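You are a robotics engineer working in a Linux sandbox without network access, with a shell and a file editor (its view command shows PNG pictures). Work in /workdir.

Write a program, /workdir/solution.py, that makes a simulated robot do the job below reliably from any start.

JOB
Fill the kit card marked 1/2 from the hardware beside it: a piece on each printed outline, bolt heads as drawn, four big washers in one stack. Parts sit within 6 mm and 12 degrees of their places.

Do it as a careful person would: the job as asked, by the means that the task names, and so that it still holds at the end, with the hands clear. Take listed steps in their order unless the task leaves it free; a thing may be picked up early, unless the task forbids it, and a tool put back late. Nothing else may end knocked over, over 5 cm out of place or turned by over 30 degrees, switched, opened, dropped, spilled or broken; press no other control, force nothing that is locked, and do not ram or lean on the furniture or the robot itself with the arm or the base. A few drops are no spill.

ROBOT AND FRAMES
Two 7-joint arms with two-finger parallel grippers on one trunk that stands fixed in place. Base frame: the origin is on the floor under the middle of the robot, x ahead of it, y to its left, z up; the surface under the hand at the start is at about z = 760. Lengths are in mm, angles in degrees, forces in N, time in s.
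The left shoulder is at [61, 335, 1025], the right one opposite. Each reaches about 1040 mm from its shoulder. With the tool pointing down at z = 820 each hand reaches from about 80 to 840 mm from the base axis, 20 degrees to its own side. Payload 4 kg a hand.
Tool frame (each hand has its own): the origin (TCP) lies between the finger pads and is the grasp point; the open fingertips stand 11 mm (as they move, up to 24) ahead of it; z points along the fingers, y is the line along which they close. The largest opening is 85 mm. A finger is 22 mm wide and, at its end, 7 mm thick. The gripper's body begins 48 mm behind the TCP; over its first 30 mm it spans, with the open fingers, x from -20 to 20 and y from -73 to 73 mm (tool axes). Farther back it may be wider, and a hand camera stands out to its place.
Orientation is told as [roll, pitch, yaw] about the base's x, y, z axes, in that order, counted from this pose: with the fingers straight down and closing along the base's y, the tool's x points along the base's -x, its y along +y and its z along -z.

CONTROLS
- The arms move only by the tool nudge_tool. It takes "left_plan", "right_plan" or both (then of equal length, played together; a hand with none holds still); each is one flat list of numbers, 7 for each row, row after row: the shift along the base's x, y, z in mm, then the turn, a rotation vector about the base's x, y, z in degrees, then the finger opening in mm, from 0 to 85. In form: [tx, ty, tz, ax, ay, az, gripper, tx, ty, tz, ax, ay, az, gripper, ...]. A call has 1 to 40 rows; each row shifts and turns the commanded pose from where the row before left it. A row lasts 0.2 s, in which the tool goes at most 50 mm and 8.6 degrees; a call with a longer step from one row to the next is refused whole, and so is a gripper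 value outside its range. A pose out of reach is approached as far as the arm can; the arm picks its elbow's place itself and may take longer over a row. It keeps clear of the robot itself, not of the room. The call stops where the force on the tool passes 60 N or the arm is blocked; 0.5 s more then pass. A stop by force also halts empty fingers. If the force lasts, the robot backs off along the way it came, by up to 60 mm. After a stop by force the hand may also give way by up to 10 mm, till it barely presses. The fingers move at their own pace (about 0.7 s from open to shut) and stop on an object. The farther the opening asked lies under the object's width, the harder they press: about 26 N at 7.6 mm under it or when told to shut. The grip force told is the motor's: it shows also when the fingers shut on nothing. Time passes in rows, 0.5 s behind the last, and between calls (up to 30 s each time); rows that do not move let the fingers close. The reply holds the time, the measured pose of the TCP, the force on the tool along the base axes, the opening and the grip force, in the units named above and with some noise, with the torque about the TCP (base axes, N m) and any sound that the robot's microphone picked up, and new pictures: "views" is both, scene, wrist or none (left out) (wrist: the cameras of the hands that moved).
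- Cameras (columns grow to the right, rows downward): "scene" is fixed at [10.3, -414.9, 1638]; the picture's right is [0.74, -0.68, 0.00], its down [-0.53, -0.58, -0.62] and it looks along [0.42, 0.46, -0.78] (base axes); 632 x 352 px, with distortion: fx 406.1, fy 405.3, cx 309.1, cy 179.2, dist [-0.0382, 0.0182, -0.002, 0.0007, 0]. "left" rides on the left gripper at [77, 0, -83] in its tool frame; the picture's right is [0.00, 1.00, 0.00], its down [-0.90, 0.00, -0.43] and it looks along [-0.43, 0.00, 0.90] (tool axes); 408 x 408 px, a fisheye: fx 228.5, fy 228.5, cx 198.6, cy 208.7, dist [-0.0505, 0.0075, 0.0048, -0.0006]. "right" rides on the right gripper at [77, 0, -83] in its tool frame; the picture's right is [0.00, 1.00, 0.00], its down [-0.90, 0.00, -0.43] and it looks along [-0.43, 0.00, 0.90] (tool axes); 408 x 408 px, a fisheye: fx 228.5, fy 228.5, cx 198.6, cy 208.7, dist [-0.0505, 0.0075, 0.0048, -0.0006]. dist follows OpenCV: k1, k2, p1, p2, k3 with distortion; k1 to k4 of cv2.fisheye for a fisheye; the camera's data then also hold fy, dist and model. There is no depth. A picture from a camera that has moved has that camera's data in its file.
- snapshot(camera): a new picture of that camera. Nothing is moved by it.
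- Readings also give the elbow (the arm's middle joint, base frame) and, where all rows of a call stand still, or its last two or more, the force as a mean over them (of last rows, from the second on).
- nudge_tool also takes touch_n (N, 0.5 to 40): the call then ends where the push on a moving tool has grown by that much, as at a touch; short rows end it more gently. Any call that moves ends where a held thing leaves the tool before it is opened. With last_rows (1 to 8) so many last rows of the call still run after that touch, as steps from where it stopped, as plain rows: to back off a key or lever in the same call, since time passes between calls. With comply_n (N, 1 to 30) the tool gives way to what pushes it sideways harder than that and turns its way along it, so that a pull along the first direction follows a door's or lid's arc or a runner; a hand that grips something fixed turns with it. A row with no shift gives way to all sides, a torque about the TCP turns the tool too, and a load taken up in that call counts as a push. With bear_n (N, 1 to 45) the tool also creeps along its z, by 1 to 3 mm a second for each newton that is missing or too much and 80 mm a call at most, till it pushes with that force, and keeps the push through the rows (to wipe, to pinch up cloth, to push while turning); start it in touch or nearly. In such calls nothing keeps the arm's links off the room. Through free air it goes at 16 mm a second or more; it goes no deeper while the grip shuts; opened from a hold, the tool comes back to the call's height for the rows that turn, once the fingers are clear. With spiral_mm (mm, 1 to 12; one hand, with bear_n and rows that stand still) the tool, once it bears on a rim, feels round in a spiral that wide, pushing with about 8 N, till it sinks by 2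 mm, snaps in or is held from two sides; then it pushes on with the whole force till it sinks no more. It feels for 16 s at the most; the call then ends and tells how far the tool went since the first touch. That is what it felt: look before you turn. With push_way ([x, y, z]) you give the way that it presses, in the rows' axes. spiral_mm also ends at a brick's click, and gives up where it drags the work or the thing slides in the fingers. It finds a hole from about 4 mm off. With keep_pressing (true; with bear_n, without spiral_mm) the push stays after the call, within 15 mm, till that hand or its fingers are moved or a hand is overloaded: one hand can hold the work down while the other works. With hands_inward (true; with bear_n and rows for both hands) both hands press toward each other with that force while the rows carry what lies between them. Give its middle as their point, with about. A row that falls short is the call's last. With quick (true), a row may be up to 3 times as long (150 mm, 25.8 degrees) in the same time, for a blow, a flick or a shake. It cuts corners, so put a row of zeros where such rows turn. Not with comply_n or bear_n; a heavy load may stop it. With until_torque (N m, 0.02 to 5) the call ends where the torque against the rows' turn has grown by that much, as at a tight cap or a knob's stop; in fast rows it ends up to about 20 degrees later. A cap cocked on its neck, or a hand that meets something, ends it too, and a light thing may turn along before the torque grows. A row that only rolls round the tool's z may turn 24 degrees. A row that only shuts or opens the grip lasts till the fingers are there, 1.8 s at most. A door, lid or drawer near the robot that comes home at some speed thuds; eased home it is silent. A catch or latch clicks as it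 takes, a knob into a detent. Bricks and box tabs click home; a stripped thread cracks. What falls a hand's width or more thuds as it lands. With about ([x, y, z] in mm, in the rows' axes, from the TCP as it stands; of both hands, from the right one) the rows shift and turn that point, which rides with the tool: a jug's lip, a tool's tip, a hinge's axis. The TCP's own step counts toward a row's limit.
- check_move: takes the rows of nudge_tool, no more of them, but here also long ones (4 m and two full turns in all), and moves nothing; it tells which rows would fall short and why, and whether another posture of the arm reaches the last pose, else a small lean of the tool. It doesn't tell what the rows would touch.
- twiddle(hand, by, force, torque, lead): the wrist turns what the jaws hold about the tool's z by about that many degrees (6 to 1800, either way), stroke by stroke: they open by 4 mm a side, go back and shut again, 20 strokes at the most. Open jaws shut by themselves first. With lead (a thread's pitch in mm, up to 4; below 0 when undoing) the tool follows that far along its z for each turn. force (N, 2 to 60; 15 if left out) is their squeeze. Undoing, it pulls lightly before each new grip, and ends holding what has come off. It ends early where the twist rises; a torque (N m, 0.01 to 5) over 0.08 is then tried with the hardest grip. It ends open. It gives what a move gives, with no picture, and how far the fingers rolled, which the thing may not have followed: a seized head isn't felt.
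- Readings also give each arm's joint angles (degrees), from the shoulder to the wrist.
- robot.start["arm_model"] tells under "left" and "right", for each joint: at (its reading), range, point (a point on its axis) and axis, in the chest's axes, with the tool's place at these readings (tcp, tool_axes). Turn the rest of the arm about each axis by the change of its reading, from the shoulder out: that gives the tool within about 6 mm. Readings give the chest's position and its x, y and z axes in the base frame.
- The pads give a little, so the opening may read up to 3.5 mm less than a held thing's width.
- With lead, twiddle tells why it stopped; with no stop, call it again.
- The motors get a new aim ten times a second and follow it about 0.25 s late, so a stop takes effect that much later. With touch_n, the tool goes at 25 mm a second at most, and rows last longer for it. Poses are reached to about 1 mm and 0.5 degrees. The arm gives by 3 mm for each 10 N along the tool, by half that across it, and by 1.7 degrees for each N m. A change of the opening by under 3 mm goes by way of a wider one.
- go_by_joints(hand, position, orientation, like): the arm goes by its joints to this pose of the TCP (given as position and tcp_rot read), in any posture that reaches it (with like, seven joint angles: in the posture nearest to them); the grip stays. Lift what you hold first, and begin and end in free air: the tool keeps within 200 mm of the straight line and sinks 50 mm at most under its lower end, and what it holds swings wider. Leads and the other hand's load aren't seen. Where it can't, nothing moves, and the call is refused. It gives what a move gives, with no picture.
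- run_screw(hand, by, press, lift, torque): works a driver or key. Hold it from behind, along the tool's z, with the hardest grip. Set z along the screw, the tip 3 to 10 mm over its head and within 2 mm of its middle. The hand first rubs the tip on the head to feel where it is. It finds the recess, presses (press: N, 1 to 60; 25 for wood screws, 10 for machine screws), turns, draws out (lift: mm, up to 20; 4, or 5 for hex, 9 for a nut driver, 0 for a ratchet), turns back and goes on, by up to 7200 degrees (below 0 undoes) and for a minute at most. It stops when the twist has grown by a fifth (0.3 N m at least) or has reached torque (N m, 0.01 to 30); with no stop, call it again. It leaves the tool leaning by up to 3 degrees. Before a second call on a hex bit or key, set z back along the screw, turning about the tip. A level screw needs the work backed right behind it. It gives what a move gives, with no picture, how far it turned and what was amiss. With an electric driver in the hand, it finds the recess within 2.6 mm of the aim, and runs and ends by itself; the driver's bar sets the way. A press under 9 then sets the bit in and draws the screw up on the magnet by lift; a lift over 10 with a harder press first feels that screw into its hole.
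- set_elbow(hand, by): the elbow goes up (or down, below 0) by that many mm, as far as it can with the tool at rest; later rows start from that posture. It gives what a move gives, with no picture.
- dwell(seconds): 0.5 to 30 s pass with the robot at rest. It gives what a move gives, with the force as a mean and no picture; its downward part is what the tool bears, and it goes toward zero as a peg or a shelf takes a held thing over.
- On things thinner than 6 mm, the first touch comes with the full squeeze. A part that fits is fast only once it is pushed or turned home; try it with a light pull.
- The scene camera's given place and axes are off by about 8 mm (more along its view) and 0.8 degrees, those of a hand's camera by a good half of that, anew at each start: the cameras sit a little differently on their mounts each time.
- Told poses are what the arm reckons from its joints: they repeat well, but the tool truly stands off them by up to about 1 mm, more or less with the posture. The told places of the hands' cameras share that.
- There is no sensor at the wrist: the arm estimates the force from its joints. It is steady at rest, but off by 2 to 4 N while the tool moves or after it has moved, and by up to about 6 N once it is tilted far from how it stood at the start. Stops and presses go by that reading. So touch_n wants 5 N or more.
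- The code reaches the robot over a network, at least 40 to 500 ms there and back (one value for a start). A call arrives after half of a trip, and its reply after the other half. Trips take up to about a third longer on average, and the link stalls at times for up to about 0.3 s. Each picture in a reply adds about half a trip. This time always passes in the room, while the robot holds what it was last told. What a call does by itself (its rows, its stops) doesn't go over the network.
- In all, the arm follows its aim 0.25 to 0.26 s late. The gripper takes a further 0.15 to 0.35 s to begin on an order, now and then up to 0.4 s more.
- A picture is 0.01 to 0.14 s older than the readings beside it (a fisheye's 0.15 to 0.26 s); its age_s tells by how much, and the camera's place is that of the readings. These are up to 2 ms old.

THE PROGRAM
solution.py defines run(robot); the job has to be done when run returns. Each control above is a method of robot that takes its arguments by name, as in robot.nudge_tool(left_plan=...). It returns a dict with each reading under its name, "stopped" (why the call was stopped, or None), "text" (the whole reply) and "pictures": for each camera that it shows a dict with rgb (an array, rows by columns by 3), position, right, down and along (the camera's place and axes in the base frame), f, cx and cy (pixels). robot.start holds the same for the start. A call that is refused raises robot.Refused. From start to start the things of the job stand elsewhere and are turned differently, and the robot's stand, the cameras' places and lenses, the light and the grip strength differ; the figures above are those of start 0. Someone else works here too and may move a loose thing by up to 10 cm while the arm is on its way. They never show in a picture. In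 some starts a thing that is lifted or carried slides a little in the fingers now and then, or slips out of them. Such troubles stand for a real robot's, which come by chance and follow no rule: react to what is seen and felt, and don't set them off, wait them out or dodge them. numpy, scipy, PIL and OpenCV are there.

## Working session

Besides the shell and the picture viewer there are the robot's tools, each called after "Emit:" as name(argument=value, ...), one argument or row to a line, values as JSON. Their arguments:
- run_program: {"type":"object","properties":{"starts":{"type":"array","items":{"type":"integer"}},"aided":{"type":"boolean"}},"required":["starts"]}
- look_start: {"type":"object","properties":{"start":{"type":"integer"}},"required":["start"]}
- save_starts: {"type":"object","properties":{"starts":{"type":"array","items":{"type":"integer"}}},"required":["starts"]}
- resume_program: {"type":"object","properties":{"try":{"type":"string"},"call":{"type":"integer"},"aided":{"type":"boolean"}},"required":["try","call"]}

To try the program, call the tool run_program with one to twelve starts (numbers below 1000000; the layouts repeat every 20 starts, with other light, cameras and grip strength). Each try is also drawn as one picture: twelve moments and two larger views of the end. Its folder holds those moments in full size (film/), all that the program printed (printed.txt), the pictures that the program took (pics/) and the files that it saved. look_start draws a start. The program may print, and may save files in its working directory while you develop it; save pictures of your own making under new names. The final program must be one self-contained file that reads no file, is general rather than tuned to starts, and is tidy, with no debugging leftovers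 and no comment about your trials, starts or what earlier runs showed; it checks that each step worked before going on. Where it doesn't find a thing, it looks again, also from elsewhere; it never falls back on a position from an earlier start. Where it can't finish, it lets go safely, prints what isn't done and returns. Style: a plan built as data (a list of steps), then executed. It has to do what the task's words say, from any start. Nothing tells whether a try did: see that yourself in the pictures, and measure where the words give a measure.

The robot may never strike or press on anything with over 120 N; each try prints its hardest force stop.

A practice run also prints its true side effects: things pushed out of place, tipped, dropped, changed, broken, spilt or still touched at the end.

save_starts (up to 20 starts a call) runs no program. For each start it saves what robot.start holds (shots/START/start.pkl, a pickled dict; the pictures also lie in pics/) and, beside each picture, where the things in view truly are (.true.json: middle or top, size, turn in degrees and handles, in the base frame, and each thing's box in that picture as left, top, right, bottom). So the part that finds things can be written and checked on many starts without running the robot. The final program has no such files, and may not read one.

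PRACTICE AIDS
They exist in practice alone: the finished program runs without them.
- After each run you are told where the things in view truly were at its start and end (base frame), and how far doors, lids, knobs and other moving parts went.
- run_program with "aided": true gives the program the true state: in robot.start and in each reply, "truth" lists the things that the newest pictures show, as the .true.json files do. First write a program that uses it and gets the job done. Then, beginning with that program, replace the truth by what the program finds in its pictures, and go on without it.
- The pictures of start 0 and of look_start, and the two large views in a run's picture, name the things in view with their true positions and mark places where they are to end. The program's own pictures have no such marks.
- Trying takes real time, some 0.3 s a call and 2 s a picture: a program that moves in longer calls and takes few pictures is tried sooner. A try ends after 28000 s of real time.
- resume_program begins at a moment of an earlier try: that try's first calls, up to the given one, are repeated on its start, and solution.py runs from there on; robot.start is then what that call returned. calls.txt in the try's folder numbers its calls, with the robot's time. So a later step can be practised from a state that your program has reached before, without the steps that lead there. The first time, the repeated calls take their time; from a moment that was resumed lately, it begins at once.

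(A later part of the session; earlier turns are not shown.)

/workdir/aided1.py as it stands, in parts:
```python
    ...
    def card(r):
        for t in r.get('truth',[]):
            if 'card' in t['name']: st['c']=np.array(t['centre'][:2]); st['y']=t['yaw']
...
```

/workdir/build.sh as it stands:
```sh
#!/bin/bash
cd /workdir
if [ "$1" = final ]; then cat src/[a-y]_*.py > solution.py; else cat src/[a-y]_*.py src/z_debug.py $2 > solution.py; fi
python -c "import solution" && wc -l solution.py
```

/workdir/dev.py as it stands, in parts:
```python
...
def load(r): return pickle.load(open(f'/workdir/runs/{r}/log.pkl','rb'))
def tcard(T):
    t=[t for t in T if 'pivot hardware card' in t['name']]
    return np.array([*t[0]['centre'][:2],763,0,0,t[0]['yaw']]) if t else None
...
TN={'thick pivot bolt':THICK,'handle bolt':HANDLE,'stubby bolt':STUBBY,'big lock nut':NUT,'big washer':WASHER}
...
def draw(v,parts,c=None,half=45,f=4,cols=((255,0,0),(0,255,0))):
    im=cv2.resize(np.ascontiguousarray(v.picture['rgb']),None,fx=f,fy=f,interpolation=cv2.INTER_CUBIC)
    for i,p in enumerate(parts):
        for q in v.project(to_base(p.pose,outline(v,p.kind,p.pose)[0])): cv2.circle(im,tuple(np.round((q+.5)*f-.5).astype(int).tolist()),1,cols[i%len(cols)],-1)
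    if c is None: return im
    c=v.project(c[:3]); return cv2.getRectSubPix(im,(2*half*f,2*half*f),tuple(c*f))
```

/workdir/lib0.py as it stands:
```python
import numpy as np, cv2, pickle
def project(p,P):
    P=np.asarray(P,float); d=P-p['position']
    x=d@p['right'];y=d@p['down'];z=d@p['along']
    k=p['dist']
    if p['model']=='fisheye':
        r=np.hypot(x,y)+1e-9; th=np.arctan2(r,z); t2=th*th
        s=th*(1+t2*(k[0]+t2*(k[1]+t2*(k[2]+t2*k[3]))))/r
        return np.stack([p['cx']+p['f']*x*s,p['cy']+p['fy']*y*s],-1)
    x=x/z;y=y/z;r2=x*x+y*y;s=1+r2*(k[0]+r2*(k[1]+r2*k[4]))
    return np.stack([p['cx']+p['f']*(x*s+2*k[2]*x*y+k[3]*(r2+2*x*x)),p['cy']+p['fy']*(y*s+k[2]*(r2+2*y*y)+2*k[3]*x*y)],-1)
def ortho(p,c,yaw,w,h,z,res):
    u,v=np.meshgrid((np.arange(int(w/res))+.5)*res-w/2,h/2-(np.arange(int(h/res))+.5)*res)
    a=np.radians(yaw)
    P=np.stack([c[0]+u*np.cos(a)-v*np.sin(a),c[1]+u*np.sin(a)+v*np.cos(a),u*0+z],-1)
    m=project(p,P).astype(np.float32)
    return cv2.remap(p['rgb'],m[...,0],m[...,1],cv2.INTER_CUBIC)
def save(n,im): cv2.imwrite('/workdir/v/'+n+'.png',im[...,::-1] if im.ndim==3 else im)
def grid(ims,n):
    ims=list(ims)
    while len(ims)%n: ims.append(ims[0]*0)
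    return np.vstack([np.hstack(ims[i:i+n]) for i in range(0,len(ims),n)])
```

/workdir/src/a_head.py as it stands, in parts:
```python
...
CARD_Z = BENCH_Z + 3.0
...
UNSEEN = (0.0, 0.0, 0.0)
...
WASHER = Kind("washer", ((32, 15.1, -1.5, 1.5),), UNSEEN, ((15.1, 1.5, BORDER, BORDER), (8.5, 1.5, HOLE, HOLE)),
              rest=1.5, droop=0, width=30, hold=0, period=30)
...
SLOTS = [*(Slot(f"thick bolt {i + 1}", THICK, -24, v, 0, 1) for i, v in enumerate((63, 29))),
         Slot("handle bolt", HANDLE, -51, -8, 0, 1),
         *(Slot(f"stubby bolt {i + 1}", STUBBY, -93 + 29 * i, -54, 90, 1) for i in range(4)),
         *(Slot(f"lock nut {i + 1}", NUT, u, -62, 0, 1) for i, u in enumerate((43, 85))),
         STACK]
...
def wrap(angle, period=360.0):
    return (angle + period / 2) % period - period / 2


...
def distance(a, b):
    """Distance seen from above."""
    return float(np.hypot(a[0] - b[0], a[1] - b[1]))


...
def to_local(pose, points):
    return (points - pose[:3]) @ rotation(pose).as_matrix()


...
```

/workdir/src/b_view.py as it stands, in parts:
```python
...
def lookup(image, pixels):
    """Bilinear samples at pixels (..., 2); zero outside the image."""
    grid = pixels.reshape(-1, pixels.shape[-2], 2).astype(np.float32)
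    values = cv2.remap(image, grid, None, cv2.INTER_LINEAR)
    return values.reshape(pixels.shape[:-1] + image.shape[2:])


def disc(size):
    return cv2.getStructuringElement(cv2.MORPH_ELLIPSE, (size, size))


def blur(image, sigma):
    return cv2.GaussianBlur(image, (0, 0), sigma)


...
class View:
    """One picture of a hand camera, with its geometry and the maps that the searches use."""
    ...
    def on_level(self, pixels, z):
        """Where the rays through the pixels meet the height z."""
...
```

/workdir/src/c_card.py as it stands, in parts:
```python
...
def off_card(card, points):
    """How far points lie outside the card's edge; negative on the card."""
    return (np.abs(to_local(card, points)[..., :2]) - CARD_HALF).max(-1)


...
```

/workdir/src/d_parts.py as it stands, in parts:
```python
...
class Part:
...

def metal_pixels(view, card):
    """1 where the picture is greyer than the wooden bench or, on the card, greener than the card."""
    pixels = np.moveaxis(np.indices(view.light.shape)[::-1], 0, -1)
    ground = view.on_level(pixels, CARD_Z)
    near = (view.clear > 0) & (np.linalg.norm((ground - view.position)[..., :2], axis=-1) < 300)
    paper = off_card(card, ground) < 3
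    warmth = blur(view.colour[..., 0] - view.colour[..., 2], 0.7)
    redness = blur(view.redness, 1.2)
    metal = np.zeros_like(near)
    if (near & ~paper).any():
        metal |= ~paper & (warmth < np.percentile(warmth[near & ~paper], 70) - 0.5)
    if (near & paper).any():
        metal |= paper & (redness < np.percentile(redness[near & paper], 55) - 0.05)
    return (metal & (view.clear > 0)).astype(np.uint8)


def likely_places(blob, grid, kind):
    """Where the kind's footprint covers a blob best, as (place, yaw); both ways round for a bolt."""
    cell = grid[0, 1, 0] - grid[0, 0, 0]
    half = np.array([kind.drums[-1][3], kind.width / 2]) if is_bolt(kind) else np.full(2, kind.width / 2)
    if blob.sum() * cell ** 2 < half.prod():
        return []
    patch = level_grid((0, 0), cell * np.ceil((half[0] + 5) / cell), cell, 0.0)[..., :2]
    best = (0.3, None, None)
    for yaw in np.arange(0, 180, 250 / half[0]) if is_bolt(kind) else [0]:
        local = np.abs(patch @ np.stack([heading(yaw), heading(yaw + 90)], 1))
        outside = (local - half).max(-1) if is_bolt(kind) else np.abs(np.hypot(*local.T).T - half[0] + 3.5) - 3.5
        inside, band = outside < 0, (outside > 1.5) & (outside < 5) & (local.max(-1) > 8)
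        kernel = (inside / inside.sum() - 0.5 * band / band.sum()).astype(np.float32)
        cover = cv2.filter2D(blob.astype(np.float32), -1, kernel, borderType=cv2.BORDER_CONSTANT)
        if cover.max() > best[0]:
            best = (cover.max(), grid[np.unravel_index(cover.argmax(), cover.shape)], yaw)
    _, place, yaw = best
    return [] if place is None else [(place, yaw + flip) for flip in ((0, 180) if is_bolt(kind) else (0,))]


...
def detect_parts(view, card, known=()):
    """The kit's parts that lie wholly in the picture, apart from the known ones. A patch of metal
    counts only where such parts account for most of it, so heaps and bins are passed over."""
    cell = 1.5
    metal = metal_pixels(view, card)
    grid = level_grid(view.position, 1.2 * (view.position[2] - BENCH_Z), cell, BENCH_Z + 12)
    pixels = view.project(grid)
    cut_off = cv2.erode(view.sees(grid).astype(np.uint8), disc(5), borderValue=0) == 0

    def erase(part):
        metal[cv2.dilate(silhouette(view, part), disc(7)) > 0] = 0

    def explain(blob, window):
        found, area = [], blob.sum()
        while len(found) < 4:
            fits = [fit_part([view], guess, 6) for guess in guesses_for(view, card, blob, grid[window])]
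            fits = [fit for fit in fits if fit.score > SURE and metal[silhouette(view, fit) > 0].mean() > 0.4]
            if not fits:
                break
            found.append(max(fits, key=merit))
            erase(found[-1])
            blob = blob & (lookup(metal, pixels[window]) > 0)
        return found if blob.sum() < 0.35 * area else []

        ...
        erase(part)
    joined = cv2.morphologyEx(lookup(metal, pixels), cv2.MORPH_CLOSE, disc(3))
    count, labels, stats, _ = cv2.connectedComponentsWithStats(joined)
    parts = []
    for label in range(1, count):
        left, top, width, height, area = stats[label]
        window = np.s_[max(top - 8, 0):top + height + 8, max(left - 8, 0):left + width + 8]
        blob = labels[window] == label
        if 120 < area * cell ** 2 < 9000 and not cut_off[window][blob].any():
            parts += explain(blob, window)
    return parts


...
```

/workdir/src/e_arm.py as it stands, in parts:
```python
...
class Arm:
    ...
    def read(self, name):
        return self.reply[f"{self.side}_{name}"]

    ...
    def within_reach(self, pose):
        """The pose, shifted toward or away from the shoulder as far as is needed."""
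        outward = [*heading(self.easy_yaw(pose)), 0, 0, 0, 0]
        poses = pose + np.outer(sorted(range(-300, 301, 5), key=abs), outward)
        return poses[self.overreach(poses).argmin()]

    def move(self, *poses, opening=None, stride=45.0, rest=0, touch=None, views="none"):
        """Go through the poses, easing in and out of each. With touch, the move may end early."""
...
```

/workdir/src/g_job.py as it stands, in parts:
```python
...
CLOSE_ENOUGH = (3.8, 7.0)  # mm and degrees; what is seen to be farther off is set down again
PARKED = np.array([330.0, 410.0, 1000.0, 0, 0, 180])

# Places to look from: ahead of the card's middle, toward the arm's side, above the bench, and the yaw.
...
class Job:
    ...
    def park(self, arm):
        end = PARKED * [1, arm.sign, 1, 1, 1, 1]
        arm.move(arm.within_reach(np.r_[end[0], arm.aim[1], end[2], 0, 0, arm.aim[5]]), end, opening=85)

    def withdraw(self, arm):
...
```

View /workdir/runs/009_start0/film.png

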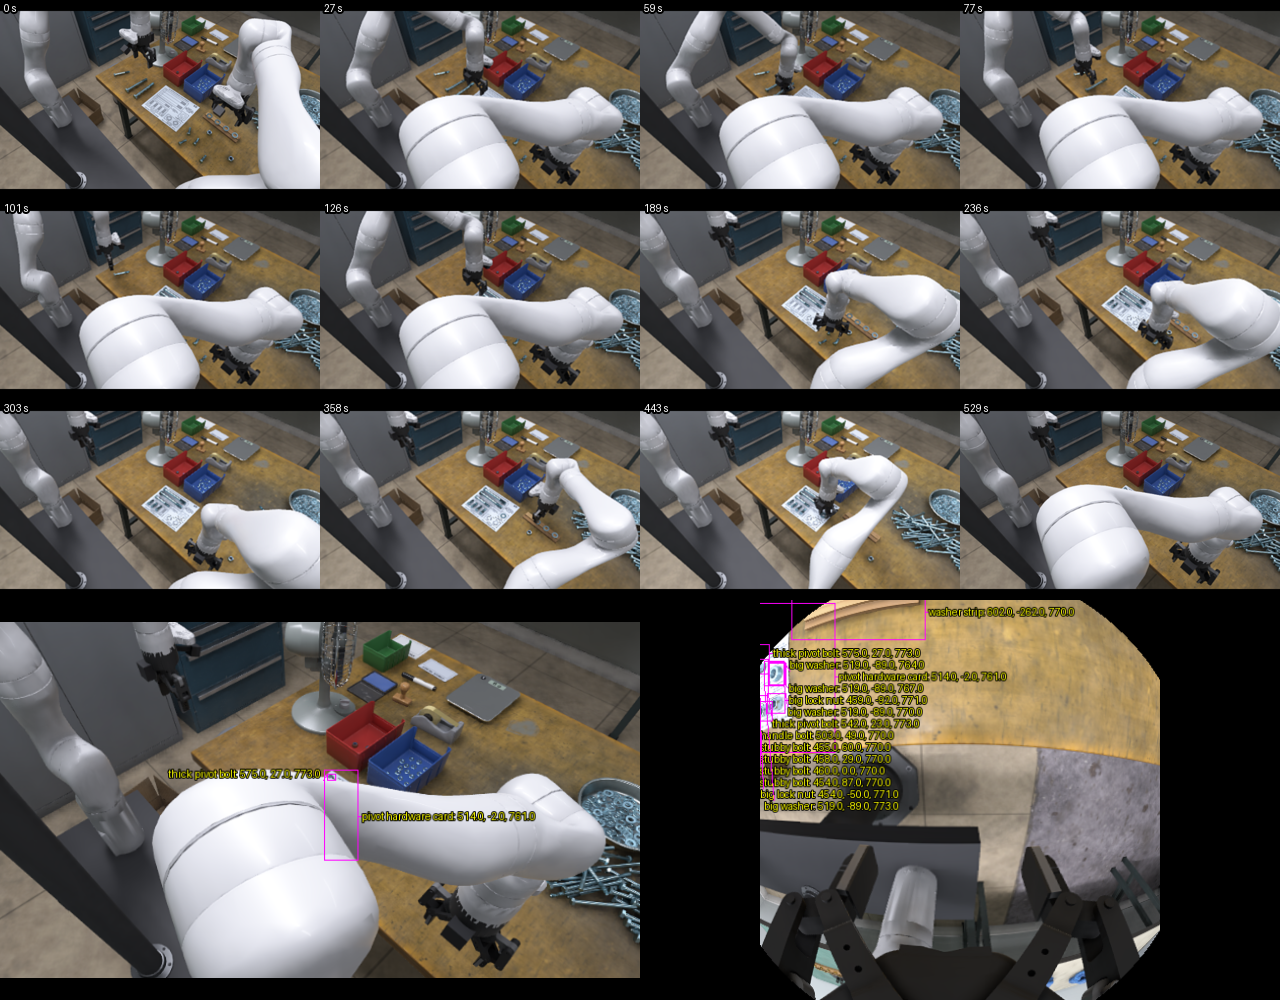

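```bash
cd /workdir && cat > ev.py <<'E'
import sys,glob
from dev import *
def judge(T):
    c=tcard(T); out=[]; ok=True
    if c is None: return False,'no card'
    P=[(TN[t['name']],to_local(c,np.array(t['centre'],float)),wrap(t['yaw']-c[5]),t.get('tilt',0)) for t in T if t['name'] in TN]
    for s in SLOTS:
        Q=sorted([p for p in P if p[0] is s.kind],key=lambda p:distance(p[1],(s.u,s.v)))[:s.pieces]
        if len(Q)<s.pieces: ok=False; out.append(s.name+' UNSEEN')
        for n,(k,p,y,tilt) in enumerate(sorted(Q,key=lambda q:q[1][2])):
            d=distance(p,(s.u,s.v)); a=0 if k is WASHER else wrap(y-s.turn,k.period); dz=p[2]-k.rest-3*n
            bad=d>6 or abs(a)>12 or abs(dz)>1.6 or tilt>12; ok&=not bad
            out.append(f"{s.name[:2]} {d:.1f}"+(f"/{a:.0f}" if k is not WASHER else '')+(f' BAD(z{dz:.0f},t{tilt})' if bad else ''))
    return ok,' '.join(out)
def events(L):
    last={}; ev=[]
    for i,(tag,r,_) in enumerate(L):
        for t in r.get('truth',[]):
            if t['name'] in('pivot hardware card','washer strip','reject bin','small washer bin'):
                p=np.r_[t['centre'][:2],t['yaw']]
                if t['name'] in last and np.abs(last[t['name']]-p).max()>1.5: ev.append((i,t['name'],(p-last[t['name']]).tolist()))
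                last[t['name']]=p
        if r.get('stopped') and 'count_stack' not in tag: ev.append((i,tag,r['stopped'][:60]))
    return ev
if __name__=='__main__':
    for d in sorted(sum([glob.glob(f'/workdir/runs/{a}*') for a in sys.argv[1:]],[])):
        L=pickle.load(open(d+'/log.pkl','rb'))
        full=[r['truth'] for _,r,_ in L if sum(t['name'] in TN for t in r.get('truth',[]))==13]
        print(d.split('/')[-1],*(judge(full[-1]) if full else ''),events(L))
        print('    probes',[r['right_position'][2] for t,r,_ in L if t.endswith('count_stack/lower')])
E
python ev.py 009; grep -n -A3 "transfer/look_down_on" runs/009_start0/out.txt | grep -B1 -A0 "None"; python - <<'E'
from dev import *
L=load('009_start0')
for i,(tag,r,_) in enumerate(L):
    if 50<i<95 and r['pictures'] and ('transfer/look_down' in tag or 'survey' in tag): print(i,tag[:20],[t['centre'][:2]+[t['yaw']] for t in r['truth'] if 'stubby' in t['name'] and t['centre'][1]<-100])
E
grep -n "count_stack\|square_stack" runs/009_start0/out.txt | cut -c1-220 | tail -22; tail -32 runs/009_start0/out.txt | cut -c1-200
```

```text
009_start0 True th 0.7/0 th 1.2/0 ha 0.9/0 st 0.4/0 st 2.0/-2 st 0.3/0 st 0.4/0 lo 1.4/0 lo 1.3/0 wa 0.9 wa 0.9 wa 0.9 wa 0.9 []
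    probes [789.6, 792.3, 795.4, 798.4, 798.3]
222:85 transfer/look_down_on/look r 261.1 [347.6, -293.7, 859.9] [0.0, -0.1, -89.6] F [-0.3, -0.4, -0.7] w 84.9  PIC
223-     confirm_part None 0.1s
52 survey/look_from/loo [[403.0, -187.0, -11.0], [451.0, -230.0, 8.0], [408.0, -305.0, 4.0], [470.0, -171.0, 28.0]]
53 survey/look_from/loo [[403.0, -187.0, -11.0], [451.0, -230.0, 8.0], [408.0, -305.0, 4.0], [470.0, -171.0, 28.0]]
54 survey/look_from/loo [[403.0, -187.0, -11.0], [451.0, -230.0, 8.0], [408.0, -305.0, 4.0], [470.0, -171.0, 28.0]]
55 transfer/look_down_o [[403.0, -187.0, -11.0], [451.0, -230.0, 8.0], [408.0, -305.0, 4.0], [470.0, -171.0, 28.0]]
65 transfer/look_down_o [[403.0, -187.0, -11.0], [451.0, -230.0, 8.0], [408.0, -305.0, 4.0]]
75 transfer/look_down_o [[451.0, -230.0, 8.0], [408.0, -305.0, 4.0]]
85 transfer/look_down_o [[408.0, -305.0, 4.0]]
86 survey/look_from/loo [[408.0, -305.0, 4.0]]
87 survey/look_from/loo [[408.0, -305.0, 4.0]]
88 survey/look_from/loo [[408.0, -305.0, 4.0]]
89 survey/look_from/loo [[408.0, -305.0, 4.0]]
94 transfer/look_down_o [[408.0, -305.0, 4.0]]
332:126 improve/count_stack/lower r 377.4 [518.8, -89.0, 792.3] [0.1, -0.1, -85.9] F [0.2, 0.0, 2.0] w 0.0 stopped in row 13 (right hand): the force on the tool changed by as much as was asked; the commanded pose now lie
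333:127 improve/count_stack/rise r 378.8 [519.0, -89.1, 826.4] [0.1, -0.1, -85.9] F [0.3, -1.2, 0.3] w 0.0  
348:137 fill/improve/count_stack r 400.7 [518.4, -88.7, 815.5] [-0.1, 0.1, -86.0] F [0.1, 0.2, 0.3] w 0.0  
349:138 improve/count_stack/lower r 403.9 [519.0, -88.8, 795.4] [-0.1, 0.0, -86.0] F [-1.1, -0.3, 2.6] w 0.0 stopped in row 12 (right hand): the force on the tool changed by as much as was asked; the commanded pose now l
350:139 improve/count_stack/rise r 405.3 [517.4, -89.1, 825.5] [0.0, 0.0, -86.0] F [-0.5, 1.0, -0.3] w 0.0  
365:149 fill/improve/count_stack r 428.1 [518.6, -88.8, 815.2] [0.1, -0.3, -85.8] F [0.9, 0.2, 0.4] w 0.0  
366:150 improve/count_stack/lower r 431.0 [518.3, -89.0, 798.4] [0.1, -0.3, -85.8] F [-3.0, 0.0, 1.1] w 0.0 stopped in row 11 (right hand): the force on the tool changed by as much as was asked; the commanded pose now li
367:151 improve/count_stack/rise r 432.4 [518.8, -89.4, 825.8] [0.2, -0.3, -86.3] F [-0.4, 0.2, 0.0] w 0.0  
368:152 square_stack/look_down_on/look r 434.4 [521.7, -143.8, 859.7] [0.2, -0.1, -86.1] F [-0.5, 0.3, 0.4] w 85.1  PIC
370:153 fill/improve/square_stack r 437.8 [519.2, -89.2, 826.3] [-0.1, -0.2, -175.8] F [-0.1, 0.1, -0.2] w 52.4  
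371:154 improve/square_stack/lower r 441.0 [518.7, -89.4, 786.6] [-0.1, -0.2, -175.6] F [1.1, 0.5, -0.2] w 52.4  
372:155 improve/square_stack/set_fingers r 443.1 [518.8, -89.4, 786.8] [0.3, 0.2, -175.6] F [0.4, 2.2, 0.2] w 30.4  
373:156 square_stack/let_go/set_fingers r 444.8 [518.7, -89.4, 786.8] [0.3, 0.2, -175.6] F [0.1, 2.2, 0.3] w 37.3  
374:157 improve/square_stack/rise r 446.2 [518.8, -89.6, 826.7] [0.2, 0.2, -175.6] F [-0.9, 0.3, -0.7] w 37.3  
375:158 fill/improve/square_stack r 449.4 [518.7, -88.9, 826.1] [-0.4, -0.1, -86.2] F [-0.2, 0.5, 1.1] w 52.0  
376:159 improve/square_stack/lower r 452.6 [518.8, -88.7, 786.7] [0.0, 0.1, -85.9] F [-1.3, -0.1, 0.2] w 52.0  
377:160 improve/square_stack/set_fingers r 454.9 [518.9, -88.7, 787.3] [0.0, 0.1, -85.8] F [-1.7, 0.1, 0.5] w 30.4  
378:161 square_stack/let_go/set_fingers r 456.4 [518.9, -88.7, 787.3] [0.0, 0.1, -85.8] F [-1.3, -0.2, 0.4] w 37.3  
379:162 improve/square_stack/rise r 457.8 [518.5, -89.0, 826.4] [0.0, 0.2, -85.9] F [-0.8, 0.6, 0.1] w 37.3  
381:163 improve/square_stack/count_stack r 459.6 [518.5, -89.5, 815.6] [0.0, 0.1, -85.8] F [0.0, -0.8, -0.5] w 0.0  
382:164 square_stack/count_stack/lower r 462.5 [518.5, -89.2, 798.3] [0.0, 0.1, -85.8] F [0.4, -0.1, 1.9] w 0.0 stopped in row 11 (right hand): the force on the tool changed by as much as was asked; the commanded pose no
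383:165 square_stack/count_stack/rise r 463.9 [518.5, -89.0, 825.8] [0.1, 0.2, -85.8] F [0.4, -0.2, -0.2] w 0.0  
186 inspect/look_from/look r 515.0 [464.9, -71.5, 885.1] [0.1, 0.0, 179.9] F [0.2, 0.2, -0.2] w 85.1  PIC
     fit_card ([513.9, -2.1, 763.0, 0.0, 0.0, 274.1], 0.72) 0.0s
187 inspect/look_from/look r 517.2 [499.0, -2.6, 874.8] [0.0, 0.0, 180.0] F [0.4, -0.8, 0.2] w 85.1  PIC
     fit_card ([513.9, -2.2, 763.0, 0.0, 0.0, 274.1], 0.78) 0.0s
188 inspect/look_from/look r 519.3 [463.5, 68.0, 884.6] [0.0, 0.0, 180.0] F [-0.1, 0.1, 0.8] w 85.1  PIC
     fit_card ([513.9, -2.1, 763.0, 0.0, 0.0, 274.1], 0.81) 0.0s
189 inspect/look_from/look r 521.5 [423.3, -2.3, 894.7] [0.0, 0.0, 180.0] F [-1.0, -0.4, -0.9] w 85.1  PIC
     fit_card ([513.6, -1.9, 763.0, 0.0, 0.0, 274.1], 0.82) 0.0s
     confirm_part thick bolt[574.7, 28.1, 773.0, 274.0]:2.31 0.5s
     confirm_part thick bolt[541.3, 24.4, 773.0, 273.9]:2.42 0.5s
     confirm_part handle bolt[502.6, 49.2, 770.5, 274.3]:2.29 0.3s
     confirm_part stubby bolt[453.7, 86.6, 770.8, 362.8]:2.47 0.1s
     confirm_part stubby bolt[455.4, 59.9, 770.8, 360.6]:2.31 0.2s
     confirm_part stubby bolt[458.0, 28.8, 770.8, 363.2]:2.31 0.2s
     confirm_part stubby bolt[460.0, -0.2, 770.8, 364.1]:2.35 0.2s
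     confirm_part lock nut[455.4, -48.9, 771.0, 272.1]:2.42 0.3s
     confirm_part lock nut[459.4, -91.0, 771.0, 276.1]:2.26 0.1s
     detect_parts () 0.1s
     detect_parts () 0.1s
     detect_parts () 0.1s
     detect_parts () 0.1s
190 park r 528.4 [330.0, -410.4, 1000.1] [-0.1, 0.0, 180.0] F [-1.6, -0.9, 1.1] w 85.1  
BELIEF thick bolt 1 [-1.5, 0.1] -0.12
BELIEF thick bolt 2 [-0.2, 0.5] -0.25
BELIEF handle bolt [-0.8, 0.7] 0.19
BELIEF stubby bolt 1 [0.4, 0.6] -1.32
BELIEF stubby bolt 2 [-1.8, 0.4] -3.53
BELIEF stubby bolt 3 [0.3, 0.7] -0.88
BELIEF stubby bolt 4 [0.4, 0.6] 0.00
BELIEF washer stack [0.0, 0.0] 0.00
BELIEF lock nut 1 [-0.3, 0.5] -2.00
BELIEF lock nut 2 [-0.0, 1.5] 2.00
```

```bash
cd /workdir && grep -n -A3 "^54 survey" runs/009_start0/out.txt | cut -c1-700; cat > show.py <<'E'
import sys
from dev import *
def view(L,i):
    tag,r,x=L[i]; h=list(r['pictures'])[0]; return View(r,h,x['mount']),x['card']
if __name__=='__main__':
    L=load(sys.argv[1]); mode=sys.argv[2]; ims=[]
    for i in map(int,sys.argv[3:]):
        v,c=view(L,i)
        if mode=='d':
            D=detect_parts(v,c); print(i,[(d.kind.name,d.pose[[0,1,2,5]].round().tolist(),round(d.score,1)) for d in D])
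            ims+=[draw(v,D,f=2),cv2.resize(np.dstack([metal_pixels(v,c)*255]*3),None,fx=2,fy=2)]
        else: ims.append(cv2.resize(np.ascontiguousarray(v.picture['rgb']),None,fx=float(mode),fy=float(mode),interpolation=cv2.INTER_CUBIC))
    save('a',mosaic(ims,min(len(ims),2 if mode=='d' else 3)))
E
python show.py 009_start0 d 52
```

```text
131:54 survey/look_from/look r 176.8 [428.6, -291.6, 930.3] [0.1, 0.0, 180.0] F [-0.1, -0.2, 0.0] w 85.1  PIC
132-     detect_parts (lock nut[494.7, -389.8, 768.0, 2.0]:2.71, washer[601.0, -336.0, 781.5, 0.0]:3.61, washer[601.7, -286.2, 781.5, 0.0]:3.59, lock nut[531.9, -241.9, 768.0, -20.0]:2.80, washer[602.1, -236.5, 781.5, 0.0]:3.41, stubby bolt[450.0, -229.9, 767.8, 7.4]:2.56, washer[603.0, -186.4, 781.5, 0.0]:3.04, stubby bolt[402.2, -186.2, 767.8, -12.4]:2.69, stubby bolt[469.4, -170.9, 767.8, 29.3]:2.65) 1.9s
133-     detect_parts (lock nut[494.6, -389.7, 768.0, -22.0]:2.68, washer[601.2, -336.5, 781.5, 0.0]:3.17, stubby bolt[406.9, -304.8, 767.8, 4.9]:2.70, washer[603.3, -280.3, 761.5, 0.0]:2.62, lock nut[532.1, -242.3, 768.0, -10.0]:2.43, washer[603.8, -226.7, 761.5, 0.0]:2.40, stubby bolt[450.2, -230.3, 767.8, 7.4]:2.75, stubby bolt[402.9, -187.0, 767.8, 346.9]:2.85, stubby bolt[470.0, -170.8, 767.8, 24.9]:2.87) 2.3s
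134-     detect_parts (lock nut[494.3, -389.1, 768.0, -24.0]:2.68, washer[600.9, -336.1, 781.5, 0.0]:3.43, stubby bolt[407.2, -304.5, 767.8, 2.2]:2.60, washer[601.5, -286.4, 781.5, 0.0]:3.42, stubby bolt[346.7, -238.8, 767.8, 90.6]:1.80, lock nut[531.3, -242.1, 768.0, -6.0]:2.76, washer[602.1, -236.6, 781.5, 0.0]:3.16, stubby bolt[451.0, -230.2, 767.8, 9.1]:2.54, washer[602.7, -186.8, 781.5, 0.0]:3.04, stubby bolt[402.9, -186.7, 767.8, 349.6]:2.65, stubby bolt[469.7, -170.5, 767.8, 27.5]:2.59) 2.8s
52 [('lock nut', [495.0, -390.0, 768.0, 2.0], 2.7), ('washer', [601.0, -336.0, 782.0, 0.0], 3.6), ('washer', [602.0, -286.0, 782.0, 0.0], 3.6), ('lock nut', [532.0, -242.0, 768.0, -20.0], 2.8), ('washer', [602.0, -236.0, 782.0, 0.0], 3.4), ('stubby bolt', [450.0, -230.0, 768.0, 7.0], 2.6), ('washer', [603.0, -186.0, 782.0, 0.0], 3.0), ('stubby bolt', [402.0, -186.0, 768.0, -12.0], 2.7), ('stubby bolt', [469.0, -171.0, 768.0, 29.0], 2.7)]
```

View /workdir/v/a.png

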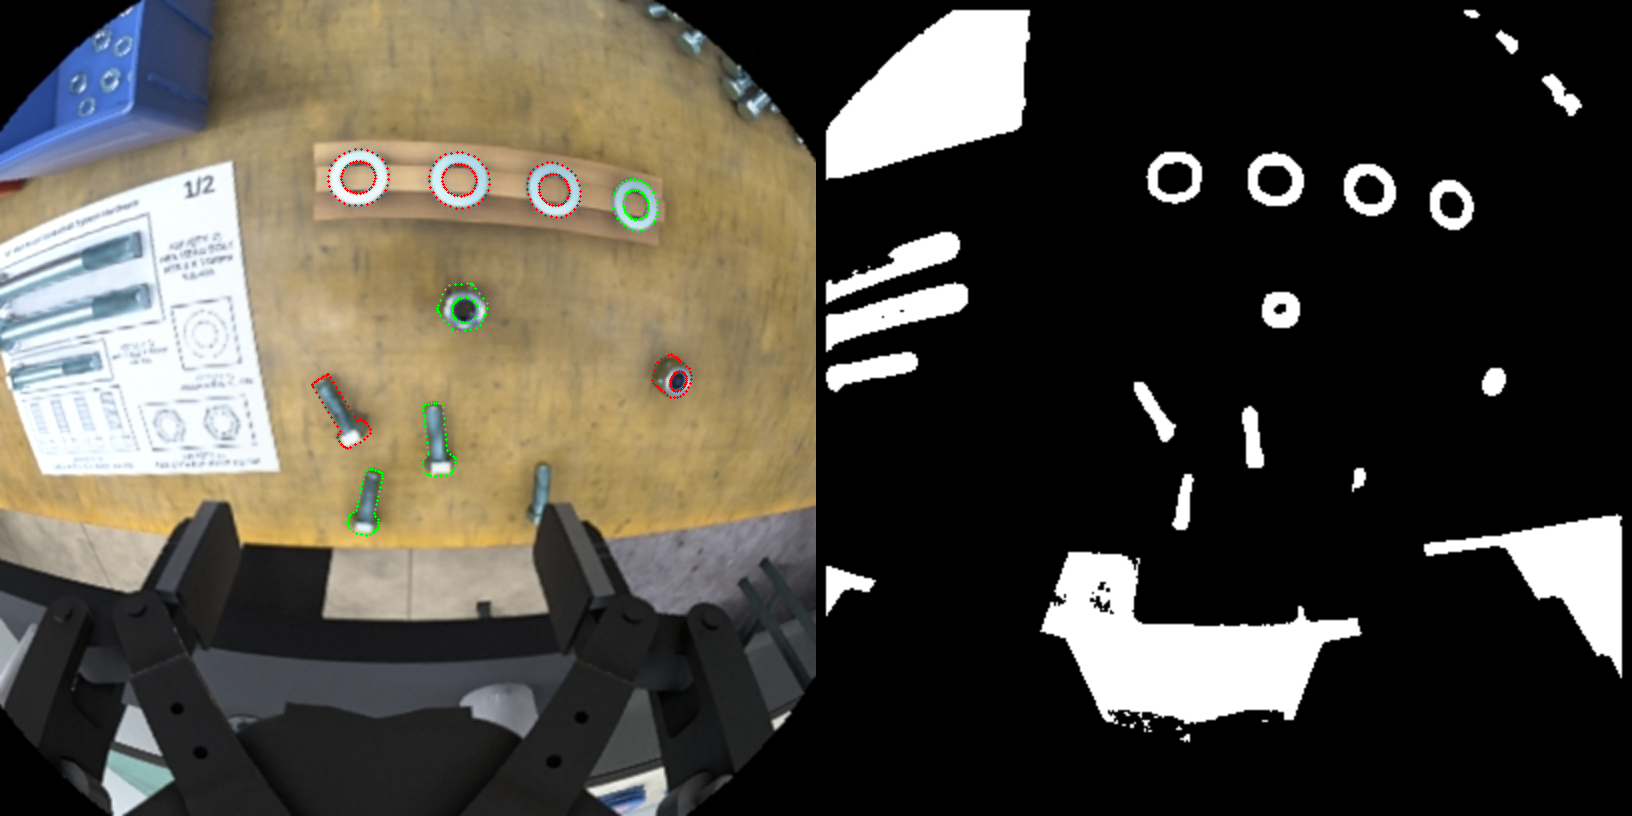

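```bash
cd /workdir && python - <<'E'
p='src/d_parts.py'; s=open(p).read()
a=s.index('def metal_pixels'); b=s.index('def likely_places')
s=s[:a]+'''def greyness(view, card):
    """How far each pixel's colour is from that of the bench or the card; bare metal exceeds 1."""
    pixels = np.moveaxis(np.indices(view.light.shape)[::-1], 0, -1)
    ground = view.on_level(pixels, CARD_Z)
    near = (view.clear > 0) & (np.linalg.norm((ground - view.position)[..., :2], axis=-1) < 300)
    paper = off_card(card, ground) < 3
    warmth = blur(view.colour[..., 0] - view.colour[..., 2], 0.7)
    result = np.zeros_like(warmth)
    for area, tint, usual, step in ((~paper, warmth, 70, 0.5), (paper, blur(view.redness, 1.2), 55, 0.05)):
        if (near & area).any():
            result[area] = (np.percentile(tint[near & area], usual) - tint[area]) / step
    return result * view.clear


'''+s[b:]
s=s.replace('''    metal = metal_pixels(view, card)
''','''    grey = greyness(view, card)
    metal = (grey > 1).astype(np.uint8)
''')
s=s.replace("> 0].mean() > 0.4]","> 0].mean() > 0.25]")
s=s.replace('''        if 120 < area * cell ** 2 < 9000 and not cut_off[window][blob].any():
            parts += explain(blob, window)
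''','''        if not 120 < area * cell ** 2 < 9000 or cut_off[window][blob].any():
            continue
        around = np.greater(*(cv2.dilate(blob.astype(np.uint8), disc(size)) for size in (17, 9)))
        if np.percentile(lookup(grey, pixels[window])[around], 65) < 0.7:
            parts += explain(blob, window)
''')
s=s.replace('''A patch of metal
    counts only where such parts account for most of it, so heaps and bins are passed over."""''','''A grey patch counts
    only where it has bench or card round it and such parts account for most of it."""''')
open(p,'w').write(s)
p='src/g_job.py'; s=open(p).read()
s=s.replace('''PARKED = np.array([330.0, 410.0, 1000.0, 0, 0, 180])
''','''PARK_X, PARK_Z = 330.0, 1030.0
''')
s=s.replace('''        end = PARKED * [1, arm.sign, 1, 1, 1, 1]
        arm.move(arm.within_reach(np.r_[end[0], arm.aim[1], end[2], 0, 0, arm.aim[5]]), end, opening=85)
''','''        """Draw the hand back and up, then aside, out of the other's way."""
        aside = arm.sign * 400 if self.card is None else self.card[1] + arm.sign * 300
        arm.move(arm.within_reach(np.array([PARK_X, arm.aim[1], PARK_Z, 0, 0, arm.aim[5]])),
                 np.array([PARK_X, aside, PARK_Z, 0, 0, 180]), opening=85)
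''')
open(p,'w').write(s)
E
sed -i 's/metal_pixels(v,c)\*255/(np.clip(greyness(v,c),0,1)**2*255).astype(np.uint8)/' show.py; python show.py 009_start0 d 52 53 54 | cut -c1-900; ./build.sh
```

```text
52 [('lock nut', [495.0, -390.0, 768.0, 2.0], 2.7), ('washer', [601.0, -336.0, 782.0, 0.0], 3.6), ('washer', [602.0, -286.0, 782.0, 0.0], 3.6), ('lock nut', [532.0, -242.0, 768.0, -20.0], 2.8), ('washer', [602.0, -236.0, 782.0, 0.0], 3.4), ('stubby bolt', [450.0, -230.0, 768.0, 7.0], 2.6), ('washer', [603.0, -186.0, 782.0, 0.0], 3.0), ('stubby bolt', [402.0, -186.0, 768.0, -12.0], 2.7), ('stubby bolt', [469.0, -171.0, 768.0, 29.0], 2.7)]
53 [('lock nut', [495.0, -390.0, 768.0, -22.0], 2.7), ('washer', [601.0, -337.0, 782.0, 0.0], 3.2), ('stubby bolt', [407.0, -305.0, 768.0, 5.0], 2.7), ('washer', [602.0, -287.0, 782.0, 0.0], 2.8), ('lock nut', [532.0, -242.0, 768.0, -10.0], 2.4), ('washer', [602.0, -237.0, 782.0, 0.0], 2.6), ('stubby bolt', [450.0, -230.0, 768.0, 7.0], 2.7), ('stubby bolt', [403.0, -187.0, 768.0, 347.0], 2.9), ('washer', [603.0, -188.0, 782.0, 0.0], 2.4), ('stubby bolt', [470.0, -171.0, 768.0, 25.0], 2.9)]
54 [('lock nut', [494.0, -389.0, 768.0, -24.0], 2.7), ('washer', [601.0, -336.0, 782.0, 0.0], 3.4), ('stubby bolt', [407.0, -305.0, 768.0, 2.0], 2.6), ('washer', [602.0, -286.0, 782.0, 0.0], 3.4), ('lock nut', [531.0, -242.0, 768.0, -6.0], 2.8), ('washer', [602.0, -237.0, 782.0, 0.0], 3.2), ('stubby bolt', [451.0, -230.0, 768.0, 9.0], 2.5), ('washer', [603.0, -187.0, 782.0, 0.0], 3.0), ('stubby bolt', [403.0, -187.0, 768.0, 350.0], 2.6), ('stubby bolt', [470.0, -170.0, 768.0, 28.0], 2.6)]
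1223 solution.py
```

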